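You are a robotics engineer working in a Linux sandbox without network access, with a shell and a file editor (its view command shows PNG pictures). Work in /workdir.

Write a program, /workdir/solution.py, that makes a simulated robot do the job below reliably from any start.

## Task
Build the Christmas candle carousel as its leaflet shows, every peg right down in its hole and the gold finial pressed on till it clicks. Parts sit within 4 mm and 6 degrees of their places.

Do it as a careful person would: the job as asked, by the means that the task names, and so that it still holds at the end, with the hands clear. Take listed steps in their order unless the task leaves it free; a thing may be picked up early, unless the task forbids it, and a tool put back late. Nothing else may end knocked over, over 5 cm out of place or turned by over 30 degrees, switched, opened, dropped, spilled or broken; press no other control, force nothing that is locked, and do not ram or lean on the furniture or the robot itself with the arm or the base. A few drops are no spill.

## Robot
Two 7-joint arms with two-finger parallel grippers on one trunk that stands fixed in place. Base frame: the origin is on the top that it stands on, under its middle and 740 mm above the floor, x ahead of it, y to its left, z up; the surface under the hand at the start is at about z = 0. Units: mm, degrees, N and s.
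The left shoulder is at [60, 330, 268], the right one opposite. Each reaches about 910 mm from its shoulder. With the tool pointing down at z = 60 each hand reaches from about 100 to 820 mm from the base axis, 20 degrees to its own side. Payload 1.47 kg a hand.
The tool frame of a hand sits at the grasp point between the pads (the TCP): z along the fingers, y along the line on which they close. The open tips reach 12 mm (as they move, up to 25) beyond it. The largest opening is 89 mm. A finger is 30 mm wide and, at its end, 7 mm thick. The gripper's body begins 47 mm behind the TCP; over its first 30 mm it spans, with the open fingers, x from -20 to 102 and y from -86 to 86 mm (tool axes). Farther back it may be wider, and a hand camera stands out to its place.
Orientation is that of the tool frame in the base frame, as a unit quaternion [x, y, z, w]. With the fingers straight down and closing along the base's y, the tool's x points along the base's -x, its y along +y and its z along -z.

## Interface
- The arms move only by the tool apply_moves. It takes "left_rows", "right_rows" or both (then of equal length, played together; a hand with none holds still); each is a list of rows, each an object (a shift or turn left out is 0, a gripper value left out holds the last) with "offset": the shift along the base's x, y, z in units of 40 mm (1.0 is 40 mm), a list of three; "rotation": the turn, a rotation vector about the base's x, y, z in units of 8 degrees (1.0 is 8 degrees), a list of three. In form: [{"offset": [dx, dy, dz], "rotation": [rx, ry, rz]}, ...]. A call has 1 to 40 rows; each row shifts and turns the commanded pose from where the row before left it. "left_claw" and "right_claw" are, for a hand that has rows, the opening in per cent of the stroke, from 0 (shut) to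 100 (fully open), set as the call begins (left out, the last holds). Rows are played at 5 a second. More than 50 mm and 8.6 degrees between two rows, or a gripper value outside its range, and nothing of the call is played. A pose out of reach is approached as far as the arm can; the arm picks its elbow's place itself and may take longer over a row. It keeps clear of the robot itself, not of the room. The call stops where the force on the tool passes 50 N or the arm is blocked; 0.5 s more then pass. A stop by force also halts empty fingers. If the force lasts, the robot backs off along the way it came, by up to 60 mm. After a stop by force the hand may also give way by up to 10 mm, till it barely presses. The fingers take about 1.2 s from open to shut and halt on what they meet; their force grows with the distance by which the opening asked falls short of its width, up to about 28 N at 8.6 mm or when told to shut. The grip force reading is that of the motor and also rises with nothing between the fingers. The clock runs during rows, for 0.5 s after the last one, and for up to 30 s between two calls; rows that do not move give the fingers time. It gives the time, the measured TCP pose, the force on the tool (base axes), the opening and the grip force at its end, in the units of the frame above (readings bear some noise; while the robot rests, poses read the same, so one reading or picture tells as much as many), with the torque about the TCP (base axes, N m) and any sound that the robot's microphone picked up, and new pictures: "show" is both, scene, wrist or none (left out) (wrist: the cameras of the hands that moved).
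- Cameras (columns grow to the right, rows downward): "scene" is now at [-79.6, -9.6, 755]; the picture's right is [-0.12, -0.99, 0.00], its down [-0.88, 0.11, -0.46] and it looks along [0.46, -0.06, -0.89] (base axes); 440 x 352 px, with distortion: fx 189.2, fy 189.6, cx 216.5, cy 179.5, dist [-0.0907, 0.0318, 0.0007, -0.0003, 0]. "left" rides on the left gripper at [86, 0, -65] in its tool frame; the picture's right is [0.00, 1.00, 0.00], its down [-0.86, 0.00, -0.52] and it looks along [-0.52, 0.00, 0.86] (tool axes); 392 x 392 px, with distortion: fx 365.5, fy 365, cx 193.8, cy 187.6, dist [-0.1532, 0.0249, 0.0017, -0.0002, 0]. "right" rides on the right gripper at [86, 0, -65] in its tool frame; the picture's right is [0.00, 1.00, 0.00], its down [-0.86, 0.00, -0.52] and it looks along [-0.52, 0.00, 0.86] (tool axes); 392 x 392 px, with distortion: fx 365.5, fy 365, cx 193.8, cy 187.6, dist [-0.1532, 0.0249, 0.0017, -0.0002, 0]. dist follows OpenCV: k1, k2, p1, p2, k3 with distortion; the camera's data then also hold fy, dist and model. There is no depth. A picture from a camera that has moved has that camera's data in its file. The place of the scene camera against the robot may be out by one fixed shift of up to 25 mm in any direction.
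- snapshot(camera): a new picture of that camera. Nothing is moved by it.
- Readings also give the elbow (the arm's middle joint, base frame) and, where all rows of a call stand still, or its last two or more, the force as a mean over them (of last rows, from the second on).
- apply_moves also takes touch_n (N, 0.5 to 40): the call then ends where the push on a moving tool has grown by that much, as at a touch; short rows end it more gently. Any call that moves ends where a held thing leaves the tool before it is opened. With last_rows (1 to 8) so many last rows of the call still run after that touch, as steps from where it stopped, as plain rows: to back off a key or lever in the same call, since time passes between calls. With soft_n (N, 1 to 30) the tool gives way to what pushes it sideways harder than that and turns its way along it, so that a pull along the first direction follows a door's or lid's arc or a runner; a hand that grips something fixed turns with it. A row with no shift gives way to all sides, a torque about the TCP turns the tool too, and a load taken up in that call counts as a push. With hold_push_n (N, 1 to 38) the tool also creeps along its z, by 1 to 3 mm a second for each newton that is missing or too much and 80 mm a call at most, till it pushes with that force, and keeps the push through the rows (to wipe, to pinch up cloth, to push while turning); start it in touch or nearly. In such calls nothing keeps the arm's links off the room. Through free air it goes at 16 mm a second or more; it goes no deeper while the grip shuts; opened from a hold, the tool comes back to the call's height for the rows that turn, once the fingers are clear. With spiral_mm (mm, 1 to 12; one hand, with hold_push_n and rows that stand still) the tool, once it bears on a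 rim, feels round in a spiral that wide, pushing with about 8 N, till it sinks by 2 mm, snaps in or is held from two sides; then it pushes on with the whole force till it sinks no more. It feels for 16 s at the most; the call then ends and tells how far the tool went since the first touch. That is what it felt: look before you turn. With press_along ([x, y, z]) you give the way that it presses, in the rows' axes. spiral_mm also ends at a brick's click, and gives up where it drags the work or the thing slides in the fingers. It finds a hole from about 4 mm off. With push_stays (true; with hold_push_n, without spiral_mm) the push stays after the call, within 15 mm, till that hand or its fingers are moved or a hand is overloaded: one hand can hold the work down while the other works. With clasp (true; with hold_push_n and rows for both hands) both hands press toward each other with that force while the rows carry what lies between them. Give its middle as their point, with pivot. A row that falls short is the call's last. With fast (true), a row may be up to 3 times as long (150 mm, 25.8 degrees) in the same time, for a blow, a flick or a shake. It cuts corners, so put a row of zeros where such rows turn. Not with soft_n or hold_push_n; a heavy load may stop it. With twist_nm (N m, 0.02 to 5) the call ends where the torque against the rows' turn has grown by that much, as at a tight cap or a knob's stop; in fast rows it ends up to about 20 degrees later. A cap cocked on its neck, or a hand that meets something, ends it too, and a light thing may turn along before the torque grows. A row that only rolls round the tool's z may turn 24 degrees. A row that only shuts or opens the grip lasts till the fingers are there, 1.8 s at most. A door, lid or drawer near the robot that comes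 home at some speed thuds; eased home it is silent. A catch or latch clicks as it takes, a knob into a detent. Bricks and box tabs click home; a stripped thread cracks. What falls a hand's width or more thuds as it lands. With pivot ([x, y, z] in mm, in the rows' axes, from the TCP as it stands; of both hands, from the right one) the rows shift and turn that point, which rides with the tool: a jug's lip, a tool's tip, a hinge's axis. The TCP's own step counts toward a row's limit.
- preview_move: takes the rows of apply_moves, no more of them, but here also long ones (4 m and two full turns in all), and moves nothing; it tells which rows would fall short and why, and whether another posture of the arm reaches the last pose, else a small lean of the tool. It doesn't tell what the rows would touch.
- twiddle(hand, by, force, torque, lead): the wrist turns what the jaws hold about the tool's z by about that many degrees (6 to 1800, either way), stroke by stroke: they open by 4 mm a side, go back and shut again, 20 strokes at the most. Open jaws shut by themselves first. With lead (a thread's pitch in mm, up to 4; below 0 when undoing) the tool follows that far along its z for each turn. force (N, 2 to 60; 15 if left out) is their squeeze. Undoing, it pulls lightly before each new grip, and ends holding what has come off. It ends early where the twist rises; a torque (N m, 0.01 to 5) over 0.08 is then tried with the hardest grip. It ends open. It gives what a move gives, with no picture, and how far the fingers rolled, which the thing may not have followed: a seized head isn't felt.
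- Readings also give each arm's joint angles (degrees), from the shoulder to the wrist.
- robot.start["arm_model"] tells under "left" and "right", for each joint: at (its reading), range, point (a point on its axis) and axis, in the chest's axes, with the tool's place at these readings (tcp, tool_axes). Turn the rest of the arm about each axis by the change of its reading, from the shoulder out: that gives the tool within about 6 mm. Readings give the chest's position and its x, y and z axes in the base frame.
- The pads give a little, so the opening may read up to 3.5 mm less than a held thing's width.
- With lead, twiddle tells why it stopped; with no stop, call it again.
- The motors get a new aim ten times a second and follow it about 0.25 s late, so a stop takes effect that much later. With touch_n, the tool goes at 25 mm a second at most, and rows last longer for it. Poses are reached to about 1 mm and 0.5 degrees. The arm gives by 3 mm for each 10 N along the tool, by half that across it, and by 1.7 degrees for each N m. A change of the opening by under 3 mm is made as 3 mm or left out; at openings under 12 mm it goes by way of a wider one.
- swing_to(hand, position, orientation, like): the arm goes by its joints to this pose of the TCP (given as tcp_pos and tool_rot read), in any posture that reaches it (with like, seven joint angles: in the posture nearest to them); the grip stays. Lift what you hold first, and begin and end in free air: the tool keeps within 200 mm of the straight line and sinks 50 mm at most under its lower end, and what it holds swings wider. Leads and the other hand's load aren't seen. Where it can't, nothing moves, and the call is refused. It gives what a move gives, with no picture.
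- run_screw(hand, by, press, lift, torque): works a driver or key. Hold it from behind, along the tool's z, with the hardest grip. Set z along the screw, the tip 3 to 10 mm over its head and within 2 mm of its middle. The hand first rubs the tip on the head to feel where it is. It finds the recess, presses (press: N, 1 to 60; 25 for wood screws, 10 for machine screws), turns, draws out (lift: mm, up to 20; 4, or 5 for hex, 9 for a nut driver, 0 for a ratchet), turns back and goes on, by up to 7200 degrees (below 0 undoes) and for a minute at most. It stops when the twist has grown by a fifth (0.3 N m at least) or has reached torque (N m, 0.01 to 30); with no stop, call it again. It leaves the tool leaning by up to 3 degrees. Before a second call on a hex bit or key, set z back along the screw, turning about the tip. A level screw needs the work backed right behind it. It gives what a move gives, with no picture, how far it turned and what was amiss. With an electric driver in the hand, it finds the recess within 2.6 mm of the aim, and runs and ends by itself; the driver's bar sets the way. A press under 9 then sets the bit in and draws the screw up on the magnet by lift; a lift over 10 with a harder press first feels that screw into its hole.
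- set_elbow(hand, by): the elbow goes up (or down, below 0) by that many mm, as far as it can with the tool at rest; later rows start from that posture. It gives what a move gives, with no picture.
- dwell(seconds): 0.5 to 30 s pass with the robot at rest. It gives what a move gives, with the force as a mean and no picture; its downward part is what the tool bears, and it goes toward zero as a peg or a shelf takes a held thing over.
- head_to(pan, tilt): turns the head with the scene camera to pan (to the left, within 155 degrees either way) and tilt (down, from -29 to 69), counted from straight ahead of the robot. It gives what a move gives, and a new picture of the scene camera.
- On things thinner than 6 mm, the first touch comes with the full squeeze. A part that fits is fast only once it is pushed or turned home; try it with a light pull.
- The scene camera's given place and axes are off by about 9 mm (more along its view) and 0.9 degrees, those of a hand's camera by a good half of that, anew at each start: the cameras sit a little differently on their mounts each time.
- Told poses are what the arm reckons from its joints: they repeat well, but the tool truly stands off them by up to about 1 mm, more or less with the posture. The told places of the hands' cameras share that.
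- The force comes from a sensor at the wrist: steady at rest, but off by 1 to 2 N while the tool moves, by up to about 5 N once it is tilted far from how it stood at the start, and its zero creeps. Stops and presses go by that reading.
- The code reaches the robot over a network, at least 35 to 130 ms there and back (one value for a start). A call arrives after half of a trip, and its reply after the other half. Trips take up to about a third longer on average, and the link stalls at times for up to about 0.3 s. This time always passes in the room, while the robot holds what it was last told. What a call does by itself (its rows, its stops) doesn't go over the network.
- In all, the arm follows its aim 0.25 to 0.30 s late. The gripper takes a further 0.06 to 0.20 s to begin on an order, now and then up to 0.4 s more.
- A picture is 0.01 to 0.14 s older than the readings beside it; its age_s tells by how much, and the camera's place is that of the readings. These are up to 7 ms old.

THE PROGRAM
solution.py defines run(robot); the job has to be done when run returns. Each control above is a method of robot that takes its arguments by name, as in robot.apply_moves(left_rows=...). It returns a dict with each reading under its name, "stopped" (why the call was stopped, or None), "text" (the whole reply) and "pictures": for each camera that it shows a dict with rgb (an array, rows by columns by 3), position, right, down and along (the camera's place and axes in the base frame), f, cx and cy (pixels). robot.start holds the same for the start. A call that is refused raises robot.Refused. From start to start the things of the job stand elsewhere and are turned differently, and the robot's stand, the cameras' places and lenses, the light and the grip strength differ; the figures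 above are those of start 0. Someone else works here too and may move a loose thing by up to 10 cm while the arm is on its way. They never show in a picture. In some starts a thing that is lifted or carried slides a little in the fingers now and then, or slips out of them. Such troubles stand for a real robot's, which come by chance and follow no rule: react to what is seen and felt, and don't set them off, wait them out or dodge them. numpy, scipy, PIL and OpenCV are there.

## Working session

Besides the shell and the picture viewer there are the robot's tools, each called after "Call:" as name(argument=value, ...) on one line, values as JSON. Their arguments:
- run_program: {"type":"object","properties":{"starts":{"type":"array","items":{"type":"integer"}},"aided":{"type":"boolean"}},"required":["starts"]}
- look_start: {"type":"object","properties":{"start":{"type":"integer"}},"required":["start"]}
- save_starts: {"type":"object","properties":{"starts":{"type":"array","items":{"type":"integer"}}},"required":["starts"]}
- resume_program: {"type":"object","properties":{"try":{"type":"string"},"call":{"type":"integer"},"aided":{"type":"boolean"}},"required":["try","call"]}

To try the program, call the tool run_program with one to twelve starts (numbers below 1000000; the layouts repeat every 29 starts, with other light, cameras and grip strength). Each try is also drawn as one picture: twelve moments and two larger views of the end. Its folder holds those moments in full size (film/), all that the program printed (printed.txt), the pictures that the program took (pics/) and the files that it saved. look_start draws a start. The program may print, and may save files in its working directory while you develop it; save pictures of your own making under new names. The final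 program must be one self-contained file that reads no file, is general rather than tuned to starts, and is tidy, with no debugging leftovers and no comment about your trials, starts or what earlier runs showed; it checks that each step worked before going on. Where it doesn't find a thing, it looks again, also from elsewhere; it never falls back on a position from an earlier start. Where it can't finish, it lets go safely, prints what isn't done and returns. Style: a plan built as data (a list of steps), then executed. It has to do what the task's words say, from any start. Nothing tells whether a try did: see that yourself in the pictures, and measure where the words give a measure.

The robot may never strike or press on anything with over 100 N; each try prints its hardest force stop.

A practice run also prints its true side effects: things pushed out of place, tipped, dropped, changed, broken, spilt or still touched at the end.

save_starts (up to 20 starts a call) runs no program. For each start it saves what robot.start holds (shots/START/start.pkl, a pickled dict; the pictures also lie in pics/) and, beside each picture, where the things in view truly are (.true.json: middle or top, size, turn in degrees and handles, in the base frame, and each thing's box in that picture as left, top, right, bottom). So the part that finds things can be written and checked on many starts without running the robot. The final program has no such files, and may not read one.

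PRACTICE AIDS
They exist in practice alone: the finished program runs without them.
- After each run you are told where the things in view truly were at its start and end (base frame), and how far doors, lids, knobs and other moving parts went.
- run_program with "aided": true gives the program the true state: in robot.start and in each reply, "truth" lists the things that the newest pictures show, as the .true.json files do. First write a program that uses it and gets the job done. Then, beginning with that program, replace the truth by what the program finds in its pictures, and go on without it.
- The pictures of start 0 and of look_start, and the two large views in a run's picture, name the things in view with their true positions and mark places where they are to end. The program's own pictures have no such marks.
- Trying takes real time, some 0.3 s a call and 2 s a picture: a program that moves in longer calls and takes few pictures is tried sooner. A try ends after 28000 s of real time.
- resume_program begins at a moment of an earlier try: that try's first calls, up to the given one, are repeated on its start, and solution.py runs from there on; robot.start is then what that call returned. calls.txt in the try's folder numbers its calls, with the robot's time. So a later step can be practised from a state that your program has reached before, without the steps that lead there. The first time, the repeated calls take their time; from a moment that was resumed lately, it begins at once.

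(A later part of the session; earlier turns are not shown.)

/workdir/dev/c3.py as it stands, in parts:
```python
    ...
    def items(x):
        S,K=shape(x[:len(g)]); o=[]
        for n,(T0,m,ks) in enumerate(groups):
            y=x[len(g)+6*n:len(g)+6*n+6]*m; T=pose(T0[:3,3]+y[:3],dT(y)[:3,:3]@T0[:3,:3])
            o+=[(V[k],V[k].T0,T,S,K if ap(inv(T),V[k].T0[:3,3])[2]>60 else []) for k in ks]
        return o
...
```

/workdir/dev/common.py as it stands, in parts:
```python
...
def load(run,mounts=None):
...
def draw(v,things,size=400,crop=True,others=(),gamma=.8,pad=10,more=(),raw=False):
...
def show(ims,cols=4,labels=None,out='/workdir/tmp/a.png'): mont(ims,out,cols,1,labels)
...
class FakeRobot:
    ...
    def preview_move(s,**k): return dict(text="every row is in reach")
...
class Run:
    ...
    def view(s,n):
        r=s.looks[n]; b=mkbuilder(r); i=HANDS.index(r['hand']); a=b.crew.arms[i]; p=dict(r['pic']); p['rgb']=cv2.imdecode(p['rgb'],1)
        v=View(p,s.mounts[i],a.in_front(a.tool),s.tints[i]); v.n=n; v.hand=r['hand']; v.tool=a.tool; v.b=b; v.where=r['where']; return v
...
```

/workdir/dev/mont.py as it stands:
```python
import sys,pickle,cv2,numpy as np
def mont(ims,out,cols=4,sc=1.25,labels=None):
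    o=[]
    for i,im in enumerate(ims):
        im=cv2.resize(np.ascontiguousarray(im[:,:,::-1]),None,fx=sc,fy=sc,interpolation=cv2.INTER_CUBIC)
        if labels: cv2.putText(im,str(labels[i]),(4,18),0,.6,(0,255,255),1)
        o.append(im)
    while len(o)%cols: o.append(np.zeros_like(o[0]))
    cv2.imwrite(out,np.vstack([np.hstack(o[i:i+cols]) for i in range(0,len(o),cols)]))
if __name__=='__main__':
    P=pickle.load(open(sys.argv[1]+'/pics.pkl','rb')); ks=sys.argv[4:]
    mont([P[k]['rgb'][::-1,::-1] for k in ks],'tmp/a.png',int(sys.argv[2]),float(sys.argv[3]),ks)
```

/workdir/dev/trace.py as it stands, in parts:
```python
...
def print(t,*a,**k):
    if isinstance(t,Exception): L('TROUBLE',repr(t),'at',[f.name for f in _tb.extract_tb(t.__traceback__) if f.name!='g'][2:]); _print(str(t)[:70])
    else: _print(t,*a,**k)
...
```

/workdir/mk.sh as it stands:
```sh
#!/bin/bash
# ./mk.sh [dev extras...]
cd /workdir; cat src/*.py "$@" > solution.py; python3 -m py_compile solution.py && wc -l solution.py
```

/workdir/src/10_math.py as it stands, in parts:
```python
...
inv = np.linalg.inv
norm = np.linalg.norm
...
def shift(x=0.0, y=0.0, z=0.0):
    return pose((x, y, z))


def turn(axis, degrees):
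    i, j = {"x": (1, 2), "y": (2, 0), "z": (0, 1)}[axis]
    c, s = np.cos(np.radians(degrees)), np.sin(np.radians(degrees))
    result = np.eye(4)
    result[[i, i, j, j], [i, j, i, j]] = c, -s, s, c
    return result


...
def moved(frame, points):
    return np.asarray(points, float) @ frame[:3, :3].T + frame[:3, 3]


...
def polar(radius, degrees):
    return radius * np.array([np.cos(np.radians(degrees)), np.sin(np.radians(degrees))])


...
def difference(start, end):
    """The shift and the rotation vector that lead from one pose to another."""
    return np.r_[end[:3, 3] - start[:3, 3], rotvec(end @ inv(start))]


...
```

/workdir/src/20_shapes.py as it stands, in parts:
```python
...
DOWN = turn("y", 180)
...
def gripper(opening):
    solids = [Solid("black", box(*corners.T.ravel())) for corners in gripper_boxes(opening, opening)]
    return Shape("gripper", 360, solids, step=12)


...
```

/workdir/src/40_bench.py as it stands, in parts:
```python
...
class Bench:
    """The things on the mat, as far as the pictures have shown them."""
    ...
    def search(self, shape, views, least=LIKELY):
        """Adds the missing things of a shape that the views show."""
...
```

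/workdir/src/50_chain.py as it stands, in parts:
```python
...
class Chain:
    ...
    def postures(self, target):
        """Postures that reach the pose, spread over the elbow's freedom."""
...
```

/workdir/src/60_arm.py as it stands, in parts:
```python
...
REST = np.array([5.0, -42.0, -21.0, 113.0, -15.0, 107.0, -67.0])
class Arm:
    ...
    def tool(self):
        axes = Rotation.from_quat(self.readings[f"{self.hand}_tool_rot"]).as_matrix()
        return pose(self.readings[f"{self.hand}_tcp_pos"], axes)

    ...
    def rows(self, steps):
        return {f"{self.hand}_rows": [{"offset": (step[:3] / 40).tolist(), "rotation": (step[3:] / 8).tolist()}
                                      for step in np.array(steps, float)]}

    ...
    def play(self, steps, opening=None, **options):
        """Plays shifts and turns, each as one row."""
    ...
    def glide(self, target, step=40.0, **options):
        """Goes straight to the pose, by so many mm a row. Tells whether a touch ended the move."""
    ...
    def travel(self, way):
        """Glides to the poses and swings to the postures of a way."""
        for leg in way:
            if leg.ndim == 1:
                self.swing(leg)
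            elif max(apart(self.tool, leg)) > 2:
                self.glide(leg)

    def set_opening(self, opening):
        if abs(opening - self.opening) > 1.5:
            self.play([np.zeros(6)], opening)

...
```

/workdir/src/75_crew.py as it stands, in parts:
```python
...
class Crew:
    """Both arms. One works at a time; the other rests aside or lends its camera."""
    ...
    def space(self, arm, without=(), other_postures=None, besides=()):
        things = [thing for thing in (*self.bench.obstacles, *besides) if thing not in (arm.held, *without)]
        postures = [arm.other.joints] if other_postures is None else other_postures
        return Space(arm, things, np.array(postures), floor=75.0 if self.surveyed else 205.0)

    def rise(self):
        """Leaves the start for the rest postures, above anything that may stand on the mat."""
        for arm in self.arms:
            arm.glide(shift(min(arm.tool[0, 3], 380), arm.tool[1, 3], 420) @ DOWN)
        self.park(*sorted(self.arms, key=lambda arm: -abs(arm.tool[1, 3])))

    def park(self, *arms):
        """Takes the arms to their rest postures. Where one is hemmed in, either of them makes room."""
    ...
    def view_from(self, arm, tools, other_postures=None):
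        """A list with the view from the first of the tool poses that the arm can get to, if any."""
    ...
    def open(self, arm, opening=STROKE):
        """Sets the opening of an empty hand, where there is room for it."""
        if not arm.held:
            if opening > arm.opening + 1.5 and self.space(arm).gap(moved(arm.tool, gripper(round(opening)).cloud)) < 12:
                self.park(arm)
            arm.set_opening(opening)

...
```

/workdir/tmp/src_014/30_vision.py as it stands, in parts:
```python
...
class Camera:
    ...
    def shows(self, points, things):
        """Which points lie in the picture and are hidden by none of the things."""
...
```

```bash
cd /workdir && cat dev/lg.sh dev/ch.sh; grep -n "choose fir" runs/016_start6/log.txt | cut -c1-330; grep -E "choose fir|PREVIEW" runs/017_start6/log.txt | cut -c1-300 | head -12; cat src/20_shapes.py | sed -n '/^def gripper_boxes/,$p'; grep -n "COLUMN\|POST" src/20_shapes.py
```

```text
#!/bin/bash
# lg.sh RUN c0 c1 [exclude-regex]
awk -F'[][ ]' -v a=$2 -v b=$3 '$2>=a && $2<=b' /workdir/runs/$1/log.txt | grep -v "  look [0-9]" | grep -Ev "${4:-zzzz}" | sed -E "s/ +/ /g; s/\[ /[/g; s/ [0-9]+s\]/]/; s/\{'touch_n': ([0-9.]+)\}/t\1/; s/ \((left|right) hand\): the force on the tool cha.*//; s/insert\///" | cut -c1-${W:-130}
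#!/bin/bash
# ch.sh RUN c0 c1 : choices and finds, rounded
awk -F'[][ ]' -v a=$2 -v b=$3 '$2>=a && $2<=b' /workdir/runs/$1/log.txt | grep -E "choose|found|TROUBLE|SEATED|forget" | grep -v "direct.*None" | python3 -c "
import sys,re
for l in sys.stdin:
    l=re.sub(r'-?\d+\.\d(?!\d)',lambda m:str(round(float(m[0]))),l); l=re.sub(r'[\s,\']+',' ',l).replace('[ ','[').replace('. ',' '); print(re.sub(r' \d+s\]',']',l,count=1)[:210])"
143:[69 156s] choose fir tree [ 157.8 -282.    -0.6    0.9   -0.1   -0.1] direct 3.2 s -> ('left', 'cost', 6.0, 'grasp', [1.4, 5.4, 44.0, 75.0, 30.0, 180.0], 'take', [-104.2, -30.1, 0.1], 'leave', [335.7, -99.1, 75.8, -116.5, -30.0, 0.1], 'goal', [-11.5, -0.1, 0.0], 9, 5, 0)
161:[80 177s] choose fir tree [ 157.6 -282.4    0.     0.9   -0.2    0.1] direct 6.7 s -> ('left', 'cost', 7.6, 'grasp', [2.8, 4.8, 44.0, 60.0, 30.0, 180.0], 'take', [-119.2, -29.8, 0.1], 'leave', [335.7, -99.1, 75.8, -116.5, -30.0, 0.1], 'goal', [3.5, -0.1, -0.0], 5, 5, 0)
217:[113 231s] choose fir tree [ 560.8 -255.3    0.2    0.3   -0.1    0.1] direct 2.1 s -> ('right', 'cost', 1.1, 'grasp', [-0.0, 0.0, 39.4, 120.0, 0.0, 180.0], 'take', [-59.7, 0.0, 0.1], 'leave', [336.5, -169.2, 71.0, -56.8, -0.1, 0.4], 'goal', [3.2, -0.4, 0.1], 9, 5, 0)
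[23 49s] PREVIEW left hand would fall short: row 1 (row 1: the arm would meet the robot's body; short by 13.0 mm and 0.0 degrees; another posture of the arm reaches th first_survey/calibrate/overview/park/way_to_rest/swung_way/ways_out/reaches
[43 114s] PREVIEW right hand would fall short: row 1 (row 1: the arm would meet the robot's body; short by 8.0 mm and 0.0 degrees; another posture of the arm reaches th take/shut_on/go/way/swung_way/ways_out/reaches
[70 158s] choose fir tree [ 157.9 -282.    -0.5    2.1    0.    -0.5] direct 4.1 s -> ('left', 'cost', 6.1, 'grasp', [1.4, 5.4, 44.0, 75.0, 30.0, 180.0], 'take', [-103.0, -30.5, 0.1], 'leave', [333.8, -98.2, 76.1, -114.3, -29.9, -0.2], 'goal', [-9.3, 0.1, 0.1], 9, 5, 0)
[76 178s] PREVIEW left hand would fall short: row 1, 2 (row 1: the arm would meet the robot's body; short by 19.0 mm and 0.0 degrees; no clear posture reaches the last  take/shut_on/go/reaches
[76 178s] choose fir tree [ 157.9 -282.    -0.5    2.1    0.    -0.5] direct 5.1 s -> ('right', 'cost', 8.9, 'grasp', [0.0, 9.8, 43.4, 90.0, 45.0, 180.0], 'take', [-87.9, -45.5, -0.0], 'leave', [330.5, -93.6, 75.5, -84.3, -44.9, -0.1], 'goal', [5.7, 0.1, 0.1], 9, 5, 0)
[81 193s] PREVIEW right hand would fall short: row 1, 2 (row 1: the arm would meet the robot's body; short by 19.0 mm and 0.0 degrees; no clear posture reaches the last take/shut_on/go/reaches
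[81 193s] choose fir tree [ 157.9 -282.    -0.5    2.1    0.    -0.5] direct 5.7 s -> ('left', 'cost', 9.0, 'grasp', [0.0, 9.8, 43.4, -90.0, -45.0, -180.0], 'take', [92.1, 45.5, 0.0], 'leave', [333.1, -93.7, 75.5, 80.8, 44.9, 0.2], 'goal', [-9.3, 0.1, 0.1], 9, 5, 0)
[85 208s] PREVIEW left hand would fall short: row 1, 2 (row 1: the arm would meet the robot's body; short by 20.0 mm and 0.0 degrees; no clear posture reaches the last  take/shut_on/go/reaches
[85 208s] choose fir tree [ 157.9 -282.    -0.5    2.1    0.    -0.5] direct 4.2 s -> ('right', 'cost', 11.7, 'grasp', [2.5, 9.4, 43.4, -105.0, -45.0, -180.0], 'take', [77.0, 45.5, -0.2], 'leave', [334.4, -158.1, 75.3, 110.7, 44.8, 0.1], 'goal', [35.7, 0.0, 0.2], 9, 5, 0)
[90 227s] PREVIEW right hand would fall short: row 1, 2 (row 1: the arm would meet the robot's body; short by 11.0 mm and 0.0 degrees; no clear posture reaches the last take/shut_on/go/reaches
[90 227s] choose fir tree [ 157.9 -282.    -0.5    2.1    0.    -0.5] direct 7.3 s -> ('left', 'cost', 14.2, 'grasp', [-2.5, 9.4, 43.4, 105.0, 45.0, 180.0], 'take', [-72.8, -45.4, -0.2], 'leave', [269.7, -139.2, 75.5, -9.5, -44.9, 0.2], 'goal', [65.7, -0.1, 0.1], 2.5, 5, 0)
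[96 250s] PREVIEW left hand would fall short: row 1, 2 (row 1: the arm would meet the robot's body; short by 18.0 mm and 0.0 degrees; no clear posture reaches the last  take/shut_on/go/reaches
def gripper_boxes(narrow, wide):
    """The room that the gripper takes while its opening goes from narrow to wide."""
    ends = np.array([finger_boxes(narrow), finger_boxes(wide)])
    half, tip = wide / 2, fingertip(narrow)
    links = np.array([[(-15, narrow / 2 + 3, -80), (15, half + 22, tip - 40)],
                      [(-12, half + 22, -80), (12, half + 34, tip - 50)],
                      [(-8, half + 34, -90), (8, 56 + 0.36 * wide, tip - 58)]])
    body = np.array([[(-29, -53, -85), (29, 53, -47)], [(-38, -52, -155), (38, 52, -85)],
                     [(77, -16, -99), (110, 16, -64)], [(38, -8, -126), (84, 8, -86)]])
    return np.vstack([np.stack([ends[:, :, 0].min(0), ends[:, :, 1].max(0)], axis=1),
                      links, np.sort(links * (1, -1, 1), axis=1), body])


@lru_cache(maxsize=None)
def fingers(opening):
    return Shape("fingers", 360, [Solid("black", box(*corners.T.ravel())) for corners in finger_boxes(opening)], step=20)


@lru_cache(maxsize=None)
def gripper(opening):
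    solids = [Solid("black", box(*corners.T.ravel())) for corners in gripper_boxes(opening, opening)]
    return Shape("gripper", 360, solids, step=12)


def box_corners(boxes):
    return np.array([corner for low, high in boxes for corner in product(*zip(low, high))])


def box_distance(boxes, points):
    """Distance of each point from each box, as boxes by points; below zero inside."""
    beyond = np.abs(points - boxes.mean(1)[:, None]) - (boxes[:, 1] - boxes[:, 0])[:, None] / 2
    outside = np.maximum(beyond, 0)
    return np.sqrt(np.einsum("bpi,bpi->bp", outside, outside)) + np.minimum(beyond.max(2), 0)
196:POST = Shape(
201:COLUMN = Shape("column", 0, [Solid("white", lathe((0, 57), (240, 57))), Solid("white", lathe((0, 70), (18, 70)))], step=10)
```

```bash
cd /workdir && ls shots | tr '\n' ' '; cd dev; cat > t15.py <<'E'
import glob,json,numpy as np
out=[]
for s in range(20):
    T={}
    for f in glob.glob(f'/workdir/shots/{s}/pics/*.true.json'):
        for t in json.load(open(f))['things']: T[(t['name'],tuple(t['centre']))]=t
    for t in T.values():
        c=np.array(t['centre']); d=min(np.hypot(c[0]-60,c[1]-330),np.hypot(c[0]-60,c[1]+330))
        if d<190: out.append((round(d),s,t['name'],c.round().tolist(),t['tilt']))
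        if np.hypot(*c[:2])<150: out.append((1000+round(np.hypot(*c[:2])),s,t['name'],c.round().tolist(),t['tilt']))
for o in sorted(out): print(*o)
E
python3 t15.py; cd ..; W=170 dev/lg.sh 016_start6 69 100 refit | head -50
```

```text
0 1 10 11 12 13 14 15 16 17 18 19 2 3 4 5 6 7 8 9 96 15 fir tree [150.0, -297.0, 32.0] 0
108 6 fir tree [157.0, -282.0, 32.0] 0
113 2 toadstool [106.0, 227.0, 25.0] 0
119 14 fir tree [179.0, -338.0, 32.0] 0
121 5 fan hub [150.0, 249.0, 12.0] 0
121 10 fan hub [67.0, 209.0, 12.0] 0
128 0 fir tree [177.0, -278.0, 32.0] 0
131 19 fan hub [103.0, 206.0, 12.0] 0
140 13 toadstool [180.0, -402.0, 25.0] 0
141 8 fir tree [140.0, -214.0, 32.0] 0
146 7 turned pillar [206.0, -335.0, 79.0] 0
146 16 fan vane [206.0, 328.0, 8.0] 31
147 7 fan hub [198.0, 279.0, 12.0] 0
147 14 fan hub [160.0, 222.0, 12.0] 0
147 16 fir tree [177.0, -241.0, 32.0] 0
151 2 round turntable [211.0, 322.0, 17.0] 0
153 18 round turntable [83.0, 179.0, 17.0] 0
154 10 toadstool [159.0, -212.0, 25.0] 0
155 11 fir tree [151.0, 204.0, 32.0] 0
160 8 fan vane [80.0, 171.0, 8.0] 31
161 8 fan hub [196.0, 416.0, 12.0] 0
162 15 toadstool [157.0, -200.0, 25.0] 0
166 14 toadstool [213.0, -395.0, 25.0] 0
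167 14 fan vane [227.0, 334.0, 8.0] 31
169 17 toadstool [214.0, -399.0, 25.0] 0
172 15 fan vane [195.0, 224.0, 8.0] 31
177 12 fan hub [230.0, 280.0, 12.0] 0
180 3 fir tree [183.0, -198.0, 32.0] 0
182 2 three-cornered crown [235.0, -281.0, 13.0] 0
185 10 fan vane [236.0, 386.0, 8.0] 31
188 9 round turntable [247.0, 346.0, 17.0] 0
189 3 fan vane [208.0, 448.0, 8.0] 31
1122 7 round turntable [29.0, -118.0, 17.0] 0
1124 12 round turntable [124.0, 7.0, 17.0] 0
1136 2 fir tree [132.0, 32.0, 32.0] 0
1138 19 round turntable [138.0, -11.0, 17.0] 0
1149 2 turned pillar [124.0, -83.0, 79.0] 0
[69] . release/look/look l [396.6 -89.8 162.6] F [0.6 0.3 0. ] w 88.7 {'show': 'wrist'} 
[69] SEATED turntable [0.5, -0.0, 0.1, 0.0, -0.1, 0.0] 0.87 yaw 0.0
[69] === advance fir tree real 323 cpu 80
[69] choose fir tree [157.8 -282. -0.6 0.9 -0.1 -0.1] direct 3.2 s -> ('left', 'cost', 6.0, 'grasp', [1.4, 5.4, 44.0, 75.0, 30.0, 180.0], 'take', [-104.2, -30.1, 0.1], 'l
[70] . take/park/travel/glide r [300.1 -152.7 167.3] F [-0.1 0. -0.6] w 36.0 
[71] . take/park/travel/swing r [264.7 -483.3 440.6] F [0. -0.2 -0.2] w 36.0 
[72] . take/open/set_opening l [396.6 -89.8 162.5] F [0.5 0.2 -0.1] w 45.6 {'left_claw': 51.68539325842696} 
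[73] . take/go/travel/swing l [278.6 -175.8 164.8] F [0.6 0.3 0. ] w 45.6 
[74] . take/go/travel/swing l [157.9 -199.7 177.2] F [1. 0.7 0.1] w 45.6 
[75] . take/go/travel/glide l [168. -245.2 99.7] F [0.8 0.2 0.3] w 45.6 
[76] . take/last_look/look l [167.6 -244.8 99.2] F [1.1 0.4 -0.1] w 45.6 {'show': 'wrist'} 
[77] . take/glide l [165.1 -250.3 92.1] F [0.8 0.1 0.2] w 45.6 
[78] . take/glide l [161.2 -267.1 60.4] F [0.6 0.3 0.2] w 45.6 t4 
[78] SOUND {'left hand out of reach, approached as far as the arm can': "row 9 (row 9: the arm would meet the robot's body; short by 5.0 mm and 0.0 degrees)"} take/glide
[79] . take/glide l [161.1 -267. 60.6] F [0.6 0.3 -0.1] w 45.6 t3 
[80] . take/glide l [161.2 -267. 60.6] F [0.5 0.3 0.1] w 45.6 t3 
[80] TROUBLE Trouble('the left arm fell short by 19 mm and 0 degrees') at ['advance', 'add_part', 'take', 'glide']
[80] === advance fir tree real 342 cpu 84
[80] choose fir tree [157.6 -282.4 0. 0.9 -0.2 0.1] direct 6.7 s -> ('left', 'cost', 7.6, 'grasp', [2.8, 4.8, 44.0, 60.0, 30.0, 180.0], 'take', [-119.2, -29.8, 0.1], 'lea
[81] . take/open/set_opening l [161.1 -267.9 60.4] F [0.9 0.1 0. ] w 37.6 {'left_claw': 42.69662921348315} 
[82] . take/go/travel/glide l [154.4 -221.8 137.7] F [0.7 -0.1 -0.1] w 37.6 
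[83] . take/go/travel/swing l [171. -228.7 133.6] F [0.7 -0.1 -0.1] w 37.6 
[84] . take/go/travel/glide l [175.7 -249.5 100.5] F [0.2 0.1 -0.2] w 37.6 
[85] . take/last_look/look l [175.9 -249.3 100.6] F [0.6 0.1 -0.1] w 37.6 {'show': 'wrist'} 
[86] . take/glide l [174. -254. 92.] F [0.6 0.2 0.2] w 37.6 
[87] . take/glide l [163.1 -271.7 54.4] F [0.4 0.2 0.1] w 37.6 t4 
[88] . take/glide l [161.6 -275.2 48.3] F [0.4 0.2 0.1] w 37.6 t3 
[89] . take/set_opening l [161.6 -275.2 48.3] F [0.7 0.1 0.3] w 27.5 {'left_claw': 0.0} 
[90] . take/glide l [161.5 -274.8 67.8] F [0.6 0.3 -0.3] w 27.5 
[91] . take/glide l [160.6 -276.6 80.3] F [0.8 0. -0.1] w 27.5 
[91] SOUND {'left hand out of reach, approached as far as the arm can': "row 2 (row 2: the arm would meet the robot's body; short by 9.0 mm and 0.0 degrees)"} take/glide
[92] . approach/open/set_opening r [264.7 -483.2 440.4] F [-0.3 -0.3 -0.2] w 88.4 {'right_claw': 100.0} 
[93] . approach/go/travel/glide l [152. -230.5 157.7] F [0.8 0.1 0.1] w 27.5 
[94] . approach/go/travel/swing l [336. -98.1 161.2] F [0.8 0. 0. ] w 27.5 
[95] . approach/go/travel/glide l [335.8 -99.2 120.4] F [1. 0.1 0.1] w 27.5 
[96] . approach/look/look l [335.5 -99.2 120.4] F [1. 0.1 0.3] w 27.5 {'show': 'wrist'} 
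[96] measure fir tree [27] True 0.8 dgrip [0.3 -0. 4.2 -0.2 1.2 0.1]
[97] . go/travel/glide l [336.5 -98.1 124.4] F [0.7 0.5 -0.1] w 27.5 
[98] . glide l [337.8 -98.7 100.8] F [0.7 0.2 0.1] w 27.5 t4 
[98] at [0.4 -0.4 21.6 0.2 -0. 0. ] t4
[99] . post_onlooker/look l [338.1 -98.6 101.1] F [0.7 0.1 0.1] w 27.5 {'show': 'wrist'} 
[100] . post_onlooker/close_view/view_from/travel/swing r [308.5 -290. 348.5] F [-0.7 -0.7 -0.4] w 88.4 
```

```bash
cd /workdir && sed -n 185,236p src/20_shapes.py; cat src/10_math.py | sed -n 1,100p | grep -E "^def|^[A-Z]"; ls runs/017_start15/film
```

```text
    [Solid("gold", lathe((16, 4.1), (19, 8.4), (22.5, 10.1), (26, 10.4), (30, 9.2), (33.5, 6.5), (37.5, 2.1))),
     Solid("gold", lathe((0, 8.2), (11, 8.2), (16, 4.1))), Solid("gold", lathe((37.5, 2.1), (46.6, 0.7)))], step=3)
VANE = Shape(
    "vane", 360,
    [Solid("wood", moved(shift(z=9.3) @ turn("x", 28), prism(BLADE, -1.1, 1.1))),
     Solid("wood", box(-6.2, 31.5, -6, 6, 0, 13.2)), Solid("wood", box(-4, 4, -4, 4, -17.5, 0))], step=3)
STAND = block("stand", rounded(oblong(-151, 151, -46, 46), 4), 20, [circle(5, (x, -26)) for x in (-125, -75, -25)])
RACK = block("vane rack", rounded(oblong(-32, 32, -151, 151), 4), 25.6, [SQUARE + hole for hole in RACK_HOLES])
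LEAFLET = Shape(
    "leaflet", 360,
    [Solid("paper", np.array([(x, y, z) for x, z in ((0, 0), (106, 290), (212, 0)) for y in (-210.0, 210.0)]))], step=10)
POST = Shape(
    "post", 360,
    [Solid("black", lathe((0, 50), (85, 50))), Solid("black", box(-130, 72, -32, 32, 80, 100)),
     Solid("black", np.vstack([prism(circle(26, (-10, 0)), 95), prism(circle(26, (-160, 0)), 720)])),
     Solid("black", box(-200, -50, -70, 70, 700, 860))], step=12)
COLUMN = Shape("column", 0, [Solid("white", lathe((0, 57), (240, 57))), Solid("white", lathe((0, 70), (18, 70)))], step=10)
BEYOND = Shape("what lies beyond the mat", 360, [Solid("black", box(0, 150, -900, 900, 0, 300))], step=25)


@lru_cache(maxsize=None)
def envelope(radius):
    return Shape("room for the carousel", 0, [Solid("black", lathe((0, radius), (240, radius)))], step=12)


STORED = {PILLAR: (STAND, [shift(x, 26, 7.2) for x in (-105, -35, 35)]),
          CANDLE: (STAND, [shift(x, -26, 6) for x in (25, 75, 125)]),
          SPINDLE: (STAND, [shift(105, 26, 6)]),
          VANE: (RACK, [shift(*hole, 26) for hole in RACK_HOLES])}


# ---------------------------------------------------------------- the gripper, in its tool frame

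STROKE = 89.0
DOWN = turn("y", 180)
CAMERA = shift(86.5, 0, -64.5) @ turn("y", -31.1) @ turn("z", 90)


def fingertip(opening):
    """How far the tips reach beyond the TCP; the fingers ride on swinging links."""
    return np.sqrt(55 ** 2 - (opening / 2 - 10) ** 2) - 30


def finger_boxes(opening):
    """Pad and backing of both fingers, each as its lowest and highest corner."""
    half, tip = opening / 2, fingertip(opening)
    one = np.array([[(-16, half, tip - 40), (16, half + 6.5, tip)],
                    [(-10, half + 6.5, tip - 54), (10, half + 14, tip - 8)]])
    return np.vstack([one, np.sort(one * (1, -1, 1), axis=1)])


def gripper_boxes(narrow, wide):
Poses are 4x4 matrices in the base frame; lengths are in mm and angles in degrees.
HANDS = ("left", "right")
SIDE = {"left": 1.0, "right": -1.0}
UP = np.array([0.0, 0.0, 1.0])
def pose(position=(0, 0, 0), axes=None):
def shift(x=0.0, y=0.0, z=0.0):
def turn(axis, degrees):
def motion(six):
def rotvec(axes):
def moved(frame, points):
def apart(a, b):
def angle_between(a, b):
def unit(vectors):
def wrap(degrees, period=360):
def bearing(vector):
def polar(radius, degrees):
def line(start, end, step=45.0, step_angle=8.0):
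def difference(start, end):
def nudged(frame, six):
00_0s.png
01_18s.png
02_38s.png
03_65s.png
04_107s.png
05_127s.png
06_151s.png
07_185s.png
08_219s.png
09_277s.png
10_328s.png
11_372s.png
```

```bash
cd /workdir && cat > dev/x1.py <<'E'


import pickle
def run(robot):
    crew=Crew(robot,Bench()); crew.rise(); left,right=crew.arms; out=[]
    for yaw0 in (-100,80):
        for y in (yaw0,yaw0+20,yaw0-20):
            if crew.view_from(left,[shift(300,-30,330)@turn('z',y)@DOWN]): break
        print(left.joints)
        for opening in (0,38,80):
            left.set_opening(opening)
            for direction,z,lean,yaw in [(70,z,l,y) for z in (45,) for l in (-80,-60,-45,-30,-15,0,15,30,45,60,80) for y in (0,)]+[(70,45,0,y) for y in (-90,-60,-30,30,60,90)]+[(70,45,l,y) for l in (-45,45) for y in (-60,-30,30,60)]+[(d,z,l,0) for d in (30,70) for z in (10,25,45,80,120) for l in (-60,60)]:
                if (lean>0 and yaw0<0) or (lean<0 and yaw0>0): continue
                ax=turn('z',direction+(180 if yaw0<0 else 0)+yaw)@turn('y',lean)@DOWN
                at=lambda r:shift(*(np.array([60,-330])+polar(r,direction)),z)@ax
                rs=list(range(260,30,-7)); P=[left.tool,shift(z=150)@at(300)]+[at(r) for r in rs]
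                text=robot.preview_move(**left.rows([difference(a,b) for a,b in zip(P,P[1:])]))['text']
                out.append(dict(yaw0=yaw0,opening=left.opening,direction=direction,z=z,lean=lean,yaw=yaw,P=P,rs=rs,text=text))
    pickle.dump(out,open('prev.pkl','wb')); print(len(out))
E
./mk.sh dev/x1.py
```

```text
2417 solution.py
```

Call:
run_program(starts=[15], aided=true)

```text
start 15: the program ran to its end; ended at 45 s after 190 calls; force stops 0; side effects: none; picture: runs/018_start15/film.png
truly, at the start (base frame, mm): carousel base middle [351.0, -178.0, 21.0], turned -92.0 degrees; round turntable middle [275.0, 49.0, 17.0], turned -91.0 degrees; toadstool middle [157.0, -200.0, 25.0], turned 105.0 degrees; fir tree middle [150.0, -297.0, 32.0], turned 147.0 degrees; fir tree middle [267.0, -456.0, 12.0], turned 109.0 degrees; turned pillar middle [257.0, -358.0, 79.0], turned -88.0 degrees; turned pillar middle [327.0, -356.0, 79.0], turned -88.0 degrees; turned pillar middle [397.0, -353.0, 79.0], turned -88.0 degrees; candle middle [438.0, -404.0, 46.0], turned -88.0 degrees; candle middle [488.0, -402.0, 46.0], turned -88.0 degrees; three-cornered crown middle [278.0, -583.0, 13.0], turned 12.0 degrees; long spindle middle [467.0, -351.0, 95.0], turned -88.0 degrees; fan hub middle [155.0, -29.0, 12.0], turned 92.0 degrees; fan vane middle [408.0, 241.0, 28.0], turned 1.0 degrees; fan vane middle [195.0, 224.0, 8.0], turned 163.0 degrees; fan vane middle [280.0, 346.0, 8.0], turned 179.0 degrees
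truly, at the end (base frame, mm): carousel base middle [351.0, -178.0, 21.0], turned -92.0 degrees; round turntable middle [275.0, 49.0, 17.0], turned -91.0 degrees; toadstool middle [157.0, -200.0, 25.0], turned 105.0 degrees; fir tree middle [150.0, -297.0, 32.0], turned 147.0 degrees; fir tree middle [267.0, -456.0, 12.0], turned 109.0 degrees; turned pillar middle [257.0, -358.0, 79.0], turned -88.0 degrees; turned pillar middle [327.0, -356.0, 79.0], turned -88.0 degrees; turned pillar middle [397.0, -353.0, 79.0], turned -88.0 degrees; candle middle [438.0, -404.0, 46.0], turned -88.0 degrees; candle middle [488.0, -402.0, 46.0], turned -88.0 degrees; three-cornered crown middle [278.0, -583.0, 13.0], turned 12.0 degrees; long spindle middle [467.0, -351.0, 95.0], turned -88.0 degrees; fan hub middle [155.0, -29.0, 12.0], turned 92.0 degrees; fan vane middle [408.0, 241.0, 28.0], turned 1.0 degrees; fan vane middle [195.0, 224.0, 8.0], turned 163.0 degrees; fan vane middle [280.0, 346.0, 8.0], turned 179.0 degrees
[ 43.6  -9.3  11.7 110.    1.8  79.  134.5]
[ 5.800e+01 -9.000e+00 -1.600e+00  1.099e+02 -1.000e-01  7.910e+01
 -4.340e+01]
156
```

```bash
cd /workdir/dev && cat > t16.py <<'E'
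from common import *
import re
D=pickle.load(open('/workdir/runs/018_start15/prev.pkl','rb'))
print(D[0]['text'][:600])
res={}
for d in D:
    m=re.search(r'\(row (\d+): ([^;]*); short by ([\d.]+) mm and ([\d.]+)',d['text'])
    if not m or 'body' not in m[2] or int(m[1])<3: r=(m and (m[1],m[2][:25]))
    else:
        k=int(m[1])-2; rr=d['rs'][k]+float(m[3]); T=shift(*polar(float(m[3]),d['direction']))@d['P'][k+2]; d['T']=T
        pts=moved(T,gripper(round(d['opening'])).cloud); dist=norm(pts[:,:2]-[60,-330],axis=1)
        r=(round(rr),round(dist.min()),moved(inv(T),pts[dist.argmin()]).round().astype(int).tolist())
    res.setdefault((d['yaw0']>0,d['direction'],d['z'],d['lean'],d['yaw']),[]).append(r)
for k,v in res.items(): print(*k,':',*v)
pickle.dump([d for d in D if 'T' in d],open('../tmp/col.pkl','wb'))
E
python3 t16.py
```

```text
left hand would fall short: row 26, 27, 28, 29, 30, 31, 32, 33, 34 (row 26: the arm would meet the robot's body; short by 8.0 mm and 0.0 degrees; no clear posture reaches the last pose from here)
False 70 45 -80 0 : (100, 74, [-16, 0, 24]) (100, 76, [-16, 19, 24]) (87, 79, [-16, -40, 16])
False 70 45 -60 0 : (102, 73, [-16, 0, 24]) (102, 73, [-16, 0, 24]) (103, 76, [-16, 19, 24]) (103, 76, [-16, 19, 24]) (89, 78, [-16, -40, 16]) (89, 78, [-16, -40, 16])
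False 70 45 -45 0 : (101, 73, [-16, 0, 24]) (102, 76, [-16, 19, 24]) (90, 78, [-16, 40, 16])
False 70 45 -30 0 : (97, 71, [-16, 0, 24]) (97, 74, [-16, 19, 24]) (89, 78, [-16, -40, 16])
False 70 45 -15 0 : ('25', 'the arm would meet the ot') ('25', 'the arm would meet the ot') ('25', 'the arm would meet the ot')
False 70 45 0 0 : ('17', 'the arm would meet the ot') ('17', 'the arm would meet the ot') ('17', 'the arm would meet the ot')
False 70 45 0 -90 : ('17', 'the arm would meet the ot') ('17', 'the arm would meet the ot') ('17', 'the arm would meet the ot')
False 70 45 0 -60 : ('17', 'the arm would meet the ot') ('17', 'the arm would meet the ot') ('17', 'the arm would meet the ot')
False 70 45 0 -30 : ('17', 'the arm would meet the ot') ('17', 'the arm would meet the ot') ('17', 'the arm would meet the ot')
False 70 45 0 30 : ('17', 'the arm would meet the ot') ('17', 'the arm would meet the ot') ('17', 'the arm would meet the ot')
False 70 45 0 60 : (217, 153, [-38, -52, -155]) (217, 153, [-38, -52, -155]) (217, 144, [-8, -85, -90])
False 70 45 0 90 : ('1', 'the arm would meet the ro') ('1', 'the arm would meet the ro') ('1', 'the arm would meet the ro')
False 70 45 -45 -60 : (100, 71, [-29, 53, -47]) (109, 71, [-10, 33, 16]) (124, 72, [-16, 46, 16])
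False 70 45 -45 -30 : (96, 69, [-16, 6, 24]) (110, 76, [-16, 19, 24]) (114, 77, [-16, 46, 16])
False 70 45 -45 30 : (209, 181, [-16, -6, 24]) (209, 172, [-16, -26, 24]) (209, 169, [-16, -46, 16])
False 70 45 -45 60 : ('2', 'the arm would meet the ro') ('2', 'the arm would meet the ro') ('2', 'the arm would meet the ro')
False 30 10 -60 0 : (75, 46, [-16, 0, 24]) (74, 49, [-16, 19, 24]) (65, 59, [-16, -40, 16])
False 30 25 -60 0 : (99, 70, [-16, 0, 24]) (98, 72, [-16, 19, 24]) (91, 80, [-16, -40, 16])
False 30 45 -60 0 : (110, 81, [-16, 0, 24]) (110, 83, [-16, 19, 24]) (95, 83, [-16, -40, 16])
False 30 80 -60 0 : (110, 81, [-16, 0, 24]) (110, 83, [-16, 19, 24]) (95, 83, [-16, -40, 16])
False 30 120 -60 0 : (98, 69, [-16, 0, 24]) (97, 71, [-16, 19, 24]) (82, 72, [-16, -40, 16])
False 70 10 -60 0 : (66, 37, [-16, 0, 24]) (67, 42, [-16, 19, 24]) (60, 55, [-16, -40, 16])
False 70 25 -60 0 : (89, 60, [-16, 0, 24]) (90, 64, [-16, 19, 24]) (86, 76, [-16, -40, 16])
False 70 80 -60 0 : (102, 73, [-16, 0, 24]) (103, 76, [-16, 19, 24]) (89, 78, [-16, -40, 16])
False 70 120 -60 0 : (91, 62, [-16, 0, 24]) (91, 65, [-16, 19, 24]) (76, 67, [-16, -40, 16])
True 70 45 0 0 : (172, 62, [110, 4, -89]) (172, 62, [110, 4, -89]) (172, 62, [110, 4, -89])
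True 70 45 15 0 : (146, 57, [110, 5, -64]) (145, 56, [110, 5, -64]) (145, 56, [110, 5, -64])
True 70 45 30 0 : (114, 51, [110, 5, -64]) (114, 51, [110, 5, -64]) (114, 51, [110, 5, -64])
True 70 45 45 0 : (101, 69, [110, 5, -64]) (102, 70, [110, 5, -64]) (90, 58, [110, 5, -64])
True 70 45 60 0 : (102, 73, [16, 0, 24]) (102, 73, [16, 0, 24]) (103, 76, [16, 19, 24]) (103, 76, [16, 19, 24]) (89, 78, [16, 40, 16]) (89, 78, [16, 40, 16])
True 70 45 80 0 : (100, 74, [16, 0, 24]) (101, 77, [16, 19, 24]) (87, 79, [16, 40, 16])
True 70 45 0 -90 : ('17', 'the arm would meet the ot') ('17', 'the arm would meet the ot') ('17', 'the arm would meet the ot')
True 70 45 0 -60 : ('17', 'the arm would meet the ot') ('17', 'the arm would meet the ot') ('17', 'the arm would meet the ot')
True 70 45 0 -30 : ('17', 'the arm would meet the ot') ('17', 'the arm would meet the ot') ('17', 'the arm would meet the ot')
True 70 45 0 30 : ('17', 'the arm would meet the ot') ('17', 'the arm would meet the ot') ('17', 'the arm would meet the ot')
True 70 45 0 60 : ('17', 'the arm would meet the ot') ('17', 'the arm would meet the ot') ('17', 'the arm would meet the ot')
True 70 45 0 90 : ('17', 'the arm would meet the ot') ('17', 'the arm would meet the ot') ('17', 'the arm would meet the ot')
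True 70 45 45 -60 : (100, 71, [29, -53, -47]) (109, 71, [10, -33, 16]) (125, 73, [16, -47, 16])
True 70 45 45 -30 : (96, 60, [110, -16, -64]) (110, 73, [16, -26, 24]) (114, 77, [16, -46, 16])
True 70 45 45 30 : (101, 65, [110, 16, -64]) (107, 71, [110, 16, -64]) (103, 67, [16, 46, 16])
True 70 45 45 60 : (224, 188, [29, 53, -47]) (224, 180, [8, 70, -34]) (224, 172, [16, 46, 16])
True 30 10 60 0 : (71, 42, [16, 0, 24]) (69, 44, [16, 19, 24]) (67, 60, [16, 40, 16])
True 30 25 60 0 : (99, 70, [16, 0, 24]) (99, 73, [16, 19, 24]) (92, 81, [16, 40, 16])
True 30 45 60 0 : (111, 82, [16, 0, 24]) (110, 83, [16, 19, 24]) (96, 84, [16, 40, 16])
True 30 80 60 0 : (111, 82, [16, 0, 24]) (110, 83, [16, 19, 24]) (96, 84, [16, 40, 16])
True 30 120 60 0 : (99, 70, [16, 0, 24]) (98, 72, [16, 19, 24]) (82, 72, [16, 40, 16])
True 70 10 60 0 : (63, 34, [16, 0, 24]) (65, 41, [16, 19, 24]) (61, 56, [16, 40, 16])
True 70 25 60 0 : (90, 61, [16, 0, 24]) (91, 65, [16, 19, 24]) (87, 76, [16, -40, 16])
True 70 80 60 0 : (102, 73, [16, 0, 24]) (103, 76, [16, 19, 24]) (89, 78, [16, 40, 16])
True 70 120 60 0 : ('24', 'the arm would meet the ot') ('24', 'the arm would meet the ot') ('24', 'the arm would meet the ot')
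```

```bash
cd /workdir && cat > dev/x2.py <<'E'


import pickle,re
def run(robot):
    crew=Crew(robot,Bench()); crew.rise(); left,right=crew.arms; out=[]; tested=False
    for arm in crew.arms: arm.set_opening(0)
    for c,dirs in (((60,330),(-100,-70,-35,0,35,70,100)),((60,-330),(100,70,35,0,-35,-70,-100)),((0,0),(-90,-45,0,45,90))):
        for direction in dirs:
            done=False
            for lean,arm,flip in product((50,40),crew.arms,(0,180)):
                ax=turn('z',direction)@turn('y',lean)@DOWN@turn('z',180-flip)
                at=lambda r,z:shift(*(np.array(c)+polar(r,direction)),z)@ax
                if not crew.space(arm,other_postures=[REST]).postures([at(230,240),at(180,80)]): continue
                crew.park(arm.other)
                way=crew.space(arm).way([at(230,240),at(180,80)])
                if way is None:
                    crew.park(arm); way=crew.space(arm).way([at(230,240),at(180,80)])
                if way: arm.travel(way); done=True; break
            if not done: print('no',c,direction); continue
            for z in (15,25,40,60,80,110,140,180,220):
                rs=list(range(200,10,-6)); P=[arm.tool,at(215,z+20)]+[at(r,z) for r in rs]
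                text=robot.preview_move(**arm.rows([difference(a,b) for a,b in zip(P,P[1:])]))['text']
                out.append(dict(c=c,hand=arm.hand,opening=arm.opening,direction=direction,z=z,lean=lean,flip=flip,P=P,rs=rs,text=text))
            if c==(60,330) and direction in(-35,0) and not tested:
                tested=True
                def go(T):
                    r=arm.play([difference(arm.tool,T)/4]*4); print(round(norm(arm.tool[:2,3]-c),1),round(arm.tool[2,3]),arm.opening,arm.force,[v[:70] for k,v in r.items() if 'reach' in k])
                arm.set_opening(89); arm.glide(at(180,80)); go(at(110,80)); go(at(94,80)); arm.set_opening(28); go(arm.tool)
                print(robot.preview_move(**arm.rows([difference(arm.tool,at(130,100))]))['text'][:120])
                go(shift(z=6)@arm.tool); go(at(100,90)); go(at(130,100)); arm.set_opening(0); arm.glide(at(230,240))
    pickle.dump(out,open('prev.pkl','wb')); print(len(out))
E
./mk.sh dev/x2.py
```

```text
2429 solution.py
```

Call:
run_program(starts=[17], aided=true)

```text
start 17: the program ran to its end; ended at 91 s after 190 calls; force stops 0; side effects: none; picture: runs/019_start17/film.png
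truly, at the start (base frame, mm): carousel base middle [321.0, -129.0, 21.0], turned -87.0 degrees; round turntable middle [145.0, 57.0, 17.0], turned -180.0 degrees; toadstool middle [214.0, -399.0, 25.0], turned 119.0 degrees; fir tree middle [476.0, -150.0, 32.0], turned -122.0 degrees; fir tree middle [158.0, -146.0, 32.0], turned 161.0 degrees; turned pillar middle [260.0, -282.0, 79.0], turned -88.0 degrees; turned pillar middle [330.0, -280.0, 79.0], turned -88.0 degrees; turned pillar middle [400.0, -278.0, 79.0], turned -88.0 degrees; candle middle [391.0, -330.0, 46.0], turned -88.0 degrees; candle middle [441.0, -329.0, 46.0], turned -88.0 degrees; candle middle [491.0, -327.0, 46.0], turned -88.0 degrees; three-cornered crown middle [480.0, -489.0, 13.0], turned -174.0 degrees; long spindle middle [470.0, -276.0, 95.0], turned -88.0 degrees; fan hub middle [276.0, 226.0, 12.0], turned -58.0 degrees; fan vane middle [399.0, 378.0, 8.0], turned 11.0 degrees; fan vane middle [430.0, 240.0, 28.0], turned 4.0 degrees
truly, at the end (base frame, mm): carousel base middle [321.0, -129.0, 21.0], turned -87.0 degrees; round turntable middle [145.0, 57.0, 17.0], turned -180.0 degrees; toadstool middle [214.0, -399.0, 25.0], turned 119.0 degrees; fir tree middle [476.0, -150.0, 32.0], turned -122.0 degrees; fir tree middle [158.0, -146.0, 32.0], turned 161.0 degrees; turned pillar middle [260.0, -282.0, 79.0], turned -88.0 degrees; turned pillar middle [330.0, -280.0, 79.0], turned -88.0 degrees; turned pillar middle [400.0, -278.0, 79.0], turned -88.0 degrees; candle middle [391.0, -330.0, 46.0], turned -88.0 degrees; candle middle [441.0, -329.0, 46.0], turned -88.0 degrees; candle middle [491.0, -327.0, 46.0], turned -88.0 degrees; three-cornered crown middle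 [480.0, -489.0, 13.0], turned -174.0 degrees; long spindle middle [470.0, -276.0, 95.0], turned -88.0 degrees; fan hub middle [276.0, 226.0, 12.0], turned -58.0 degrees; fan vane middle [399.0, 378.0, 8.0], turned 11.0 degrees; fan vane middle [430.0, 240.0, 28.0], turned 4.0 degrees
no (60, 330) -100
111.3 80 88.8 [-0.1  1.1  0.3] []
93.3 80 88.8 [0.4 1.1 0.2] []
103.0 82 30.4 [18.6  3.   2.1] []
every row is in reach
103.1 85 30.0 [19.8  0.  -8.3] []
103.1 90 30.0 [ 24.   -2.3 -12.1] []
117.9 102 28.0 [0.2 0.7 0.2] []
no (60, -330) 100
no (60, -330) -70
no (60, -330) -100
no (0, 0) -90
no (0, 0) 45
no (0, 0) 90
108
```

```bash
cd /workdir/dev && cat > t17.py <<'E'
from common import *
import re
D=pickle.load(open('/workdir/runs/019_start17/prev.pkl','rb'))
res={}
for d in D:
    m=re.search(r'\(row (\d+): ([^;]*); short by ([\d.]+) mm and ([\d.]+)',d['text'])
    if not m or 'body' not in m[2] or int(m[1])<3: r=(m and m[1]+m[2][-9:])
    else:
        k=int(m[1])-2; T=shift(*polar(float(m[3]),d['direction']))@d['P'][k+2]; d['T']=T
        p=moved(T,np.array([[16,0,24.],[-16,0,24.]])); p=p[p[:,2].argmax()]
        r=f"{norm(p[:2]-d['c']):.0f}@{p[2]:.0f}"
    res.setdefault((d['c'],d['direction'],d['hand'][0],d['lean'],d['flip']),[]).append(r)
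for k,v in res.items(): print(*k,':',*v)
pickle.dump([d for d in D if 'T' in d],open('../tmp/col2.pkl','wb'))
R=Run('017_start15'); ims=[]
for n,r in R.looks.items():
    if n<20:
        v=R.view(n); c=v.b.bench.fixtures[2]
        if v.shows(np.array([[120,-330,60.]]),[]).all(): ims.append(draw(v,[c],500,crop=False,raw=True))
show(ims[:3],3)
E
python3 t17.py
```

```text
(60, 330) -70 l 50 0 : 45@12 57@22 72@37 72@57 72@77 61@107 61@137 61@177 63@217
(60, 330) -35 l 50 0 : 54@12 66@22 80@37 80@57 80@77 67@107 67@137 62@177 57@217
(60, 330) 0 l 40 0 : 61@7 69@17 82@32 84@52 84@72 73@102 73@132 64@172 64@212
(60, 330) 35 l 50 0 : 55@12 66@22 81@37 81@57 81@77 73@107 73@137 63@177 63@217
(60, 330) 70 l 50 0 : 45@12 57@22 71@37 71@57 71@77 67@107 67@137 63@177 63@217
(60, 330) 100 l 50 0 : 40@12 52@22 66@37 66@57 66@77 63@107 63@137 67@177 63@217
(60, -330) 70 l 50 0 : 46@12 58@22 72@37 72@57 72@77 61@107 21other arm 20other arm 16other arm
(60, -330) 35 l 50 0 : 52@12 64@22 80@37 80@57 80@77 67@107 67@137 21other arm 21other arm
(60, -330) 0 r 40 0 : 61@7 69@17 82@32 84@52 84@72 72@102 72@132 64@172 64@212
(60, -330) -35 r 50 0 : 54@12 66@22 80@37 80@57 80@77 72@107 72@137 67@177 63@217
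(0, 0) -45 r 40 180 : 33@7 41@17 52@32 48@52 32@72 29@102 11@132 2@172 None
(0, 0) 0 l 50 0 : 32@12 44@22 53@37 46@57 32@77 20@107 9@137 3@177 12@217
```

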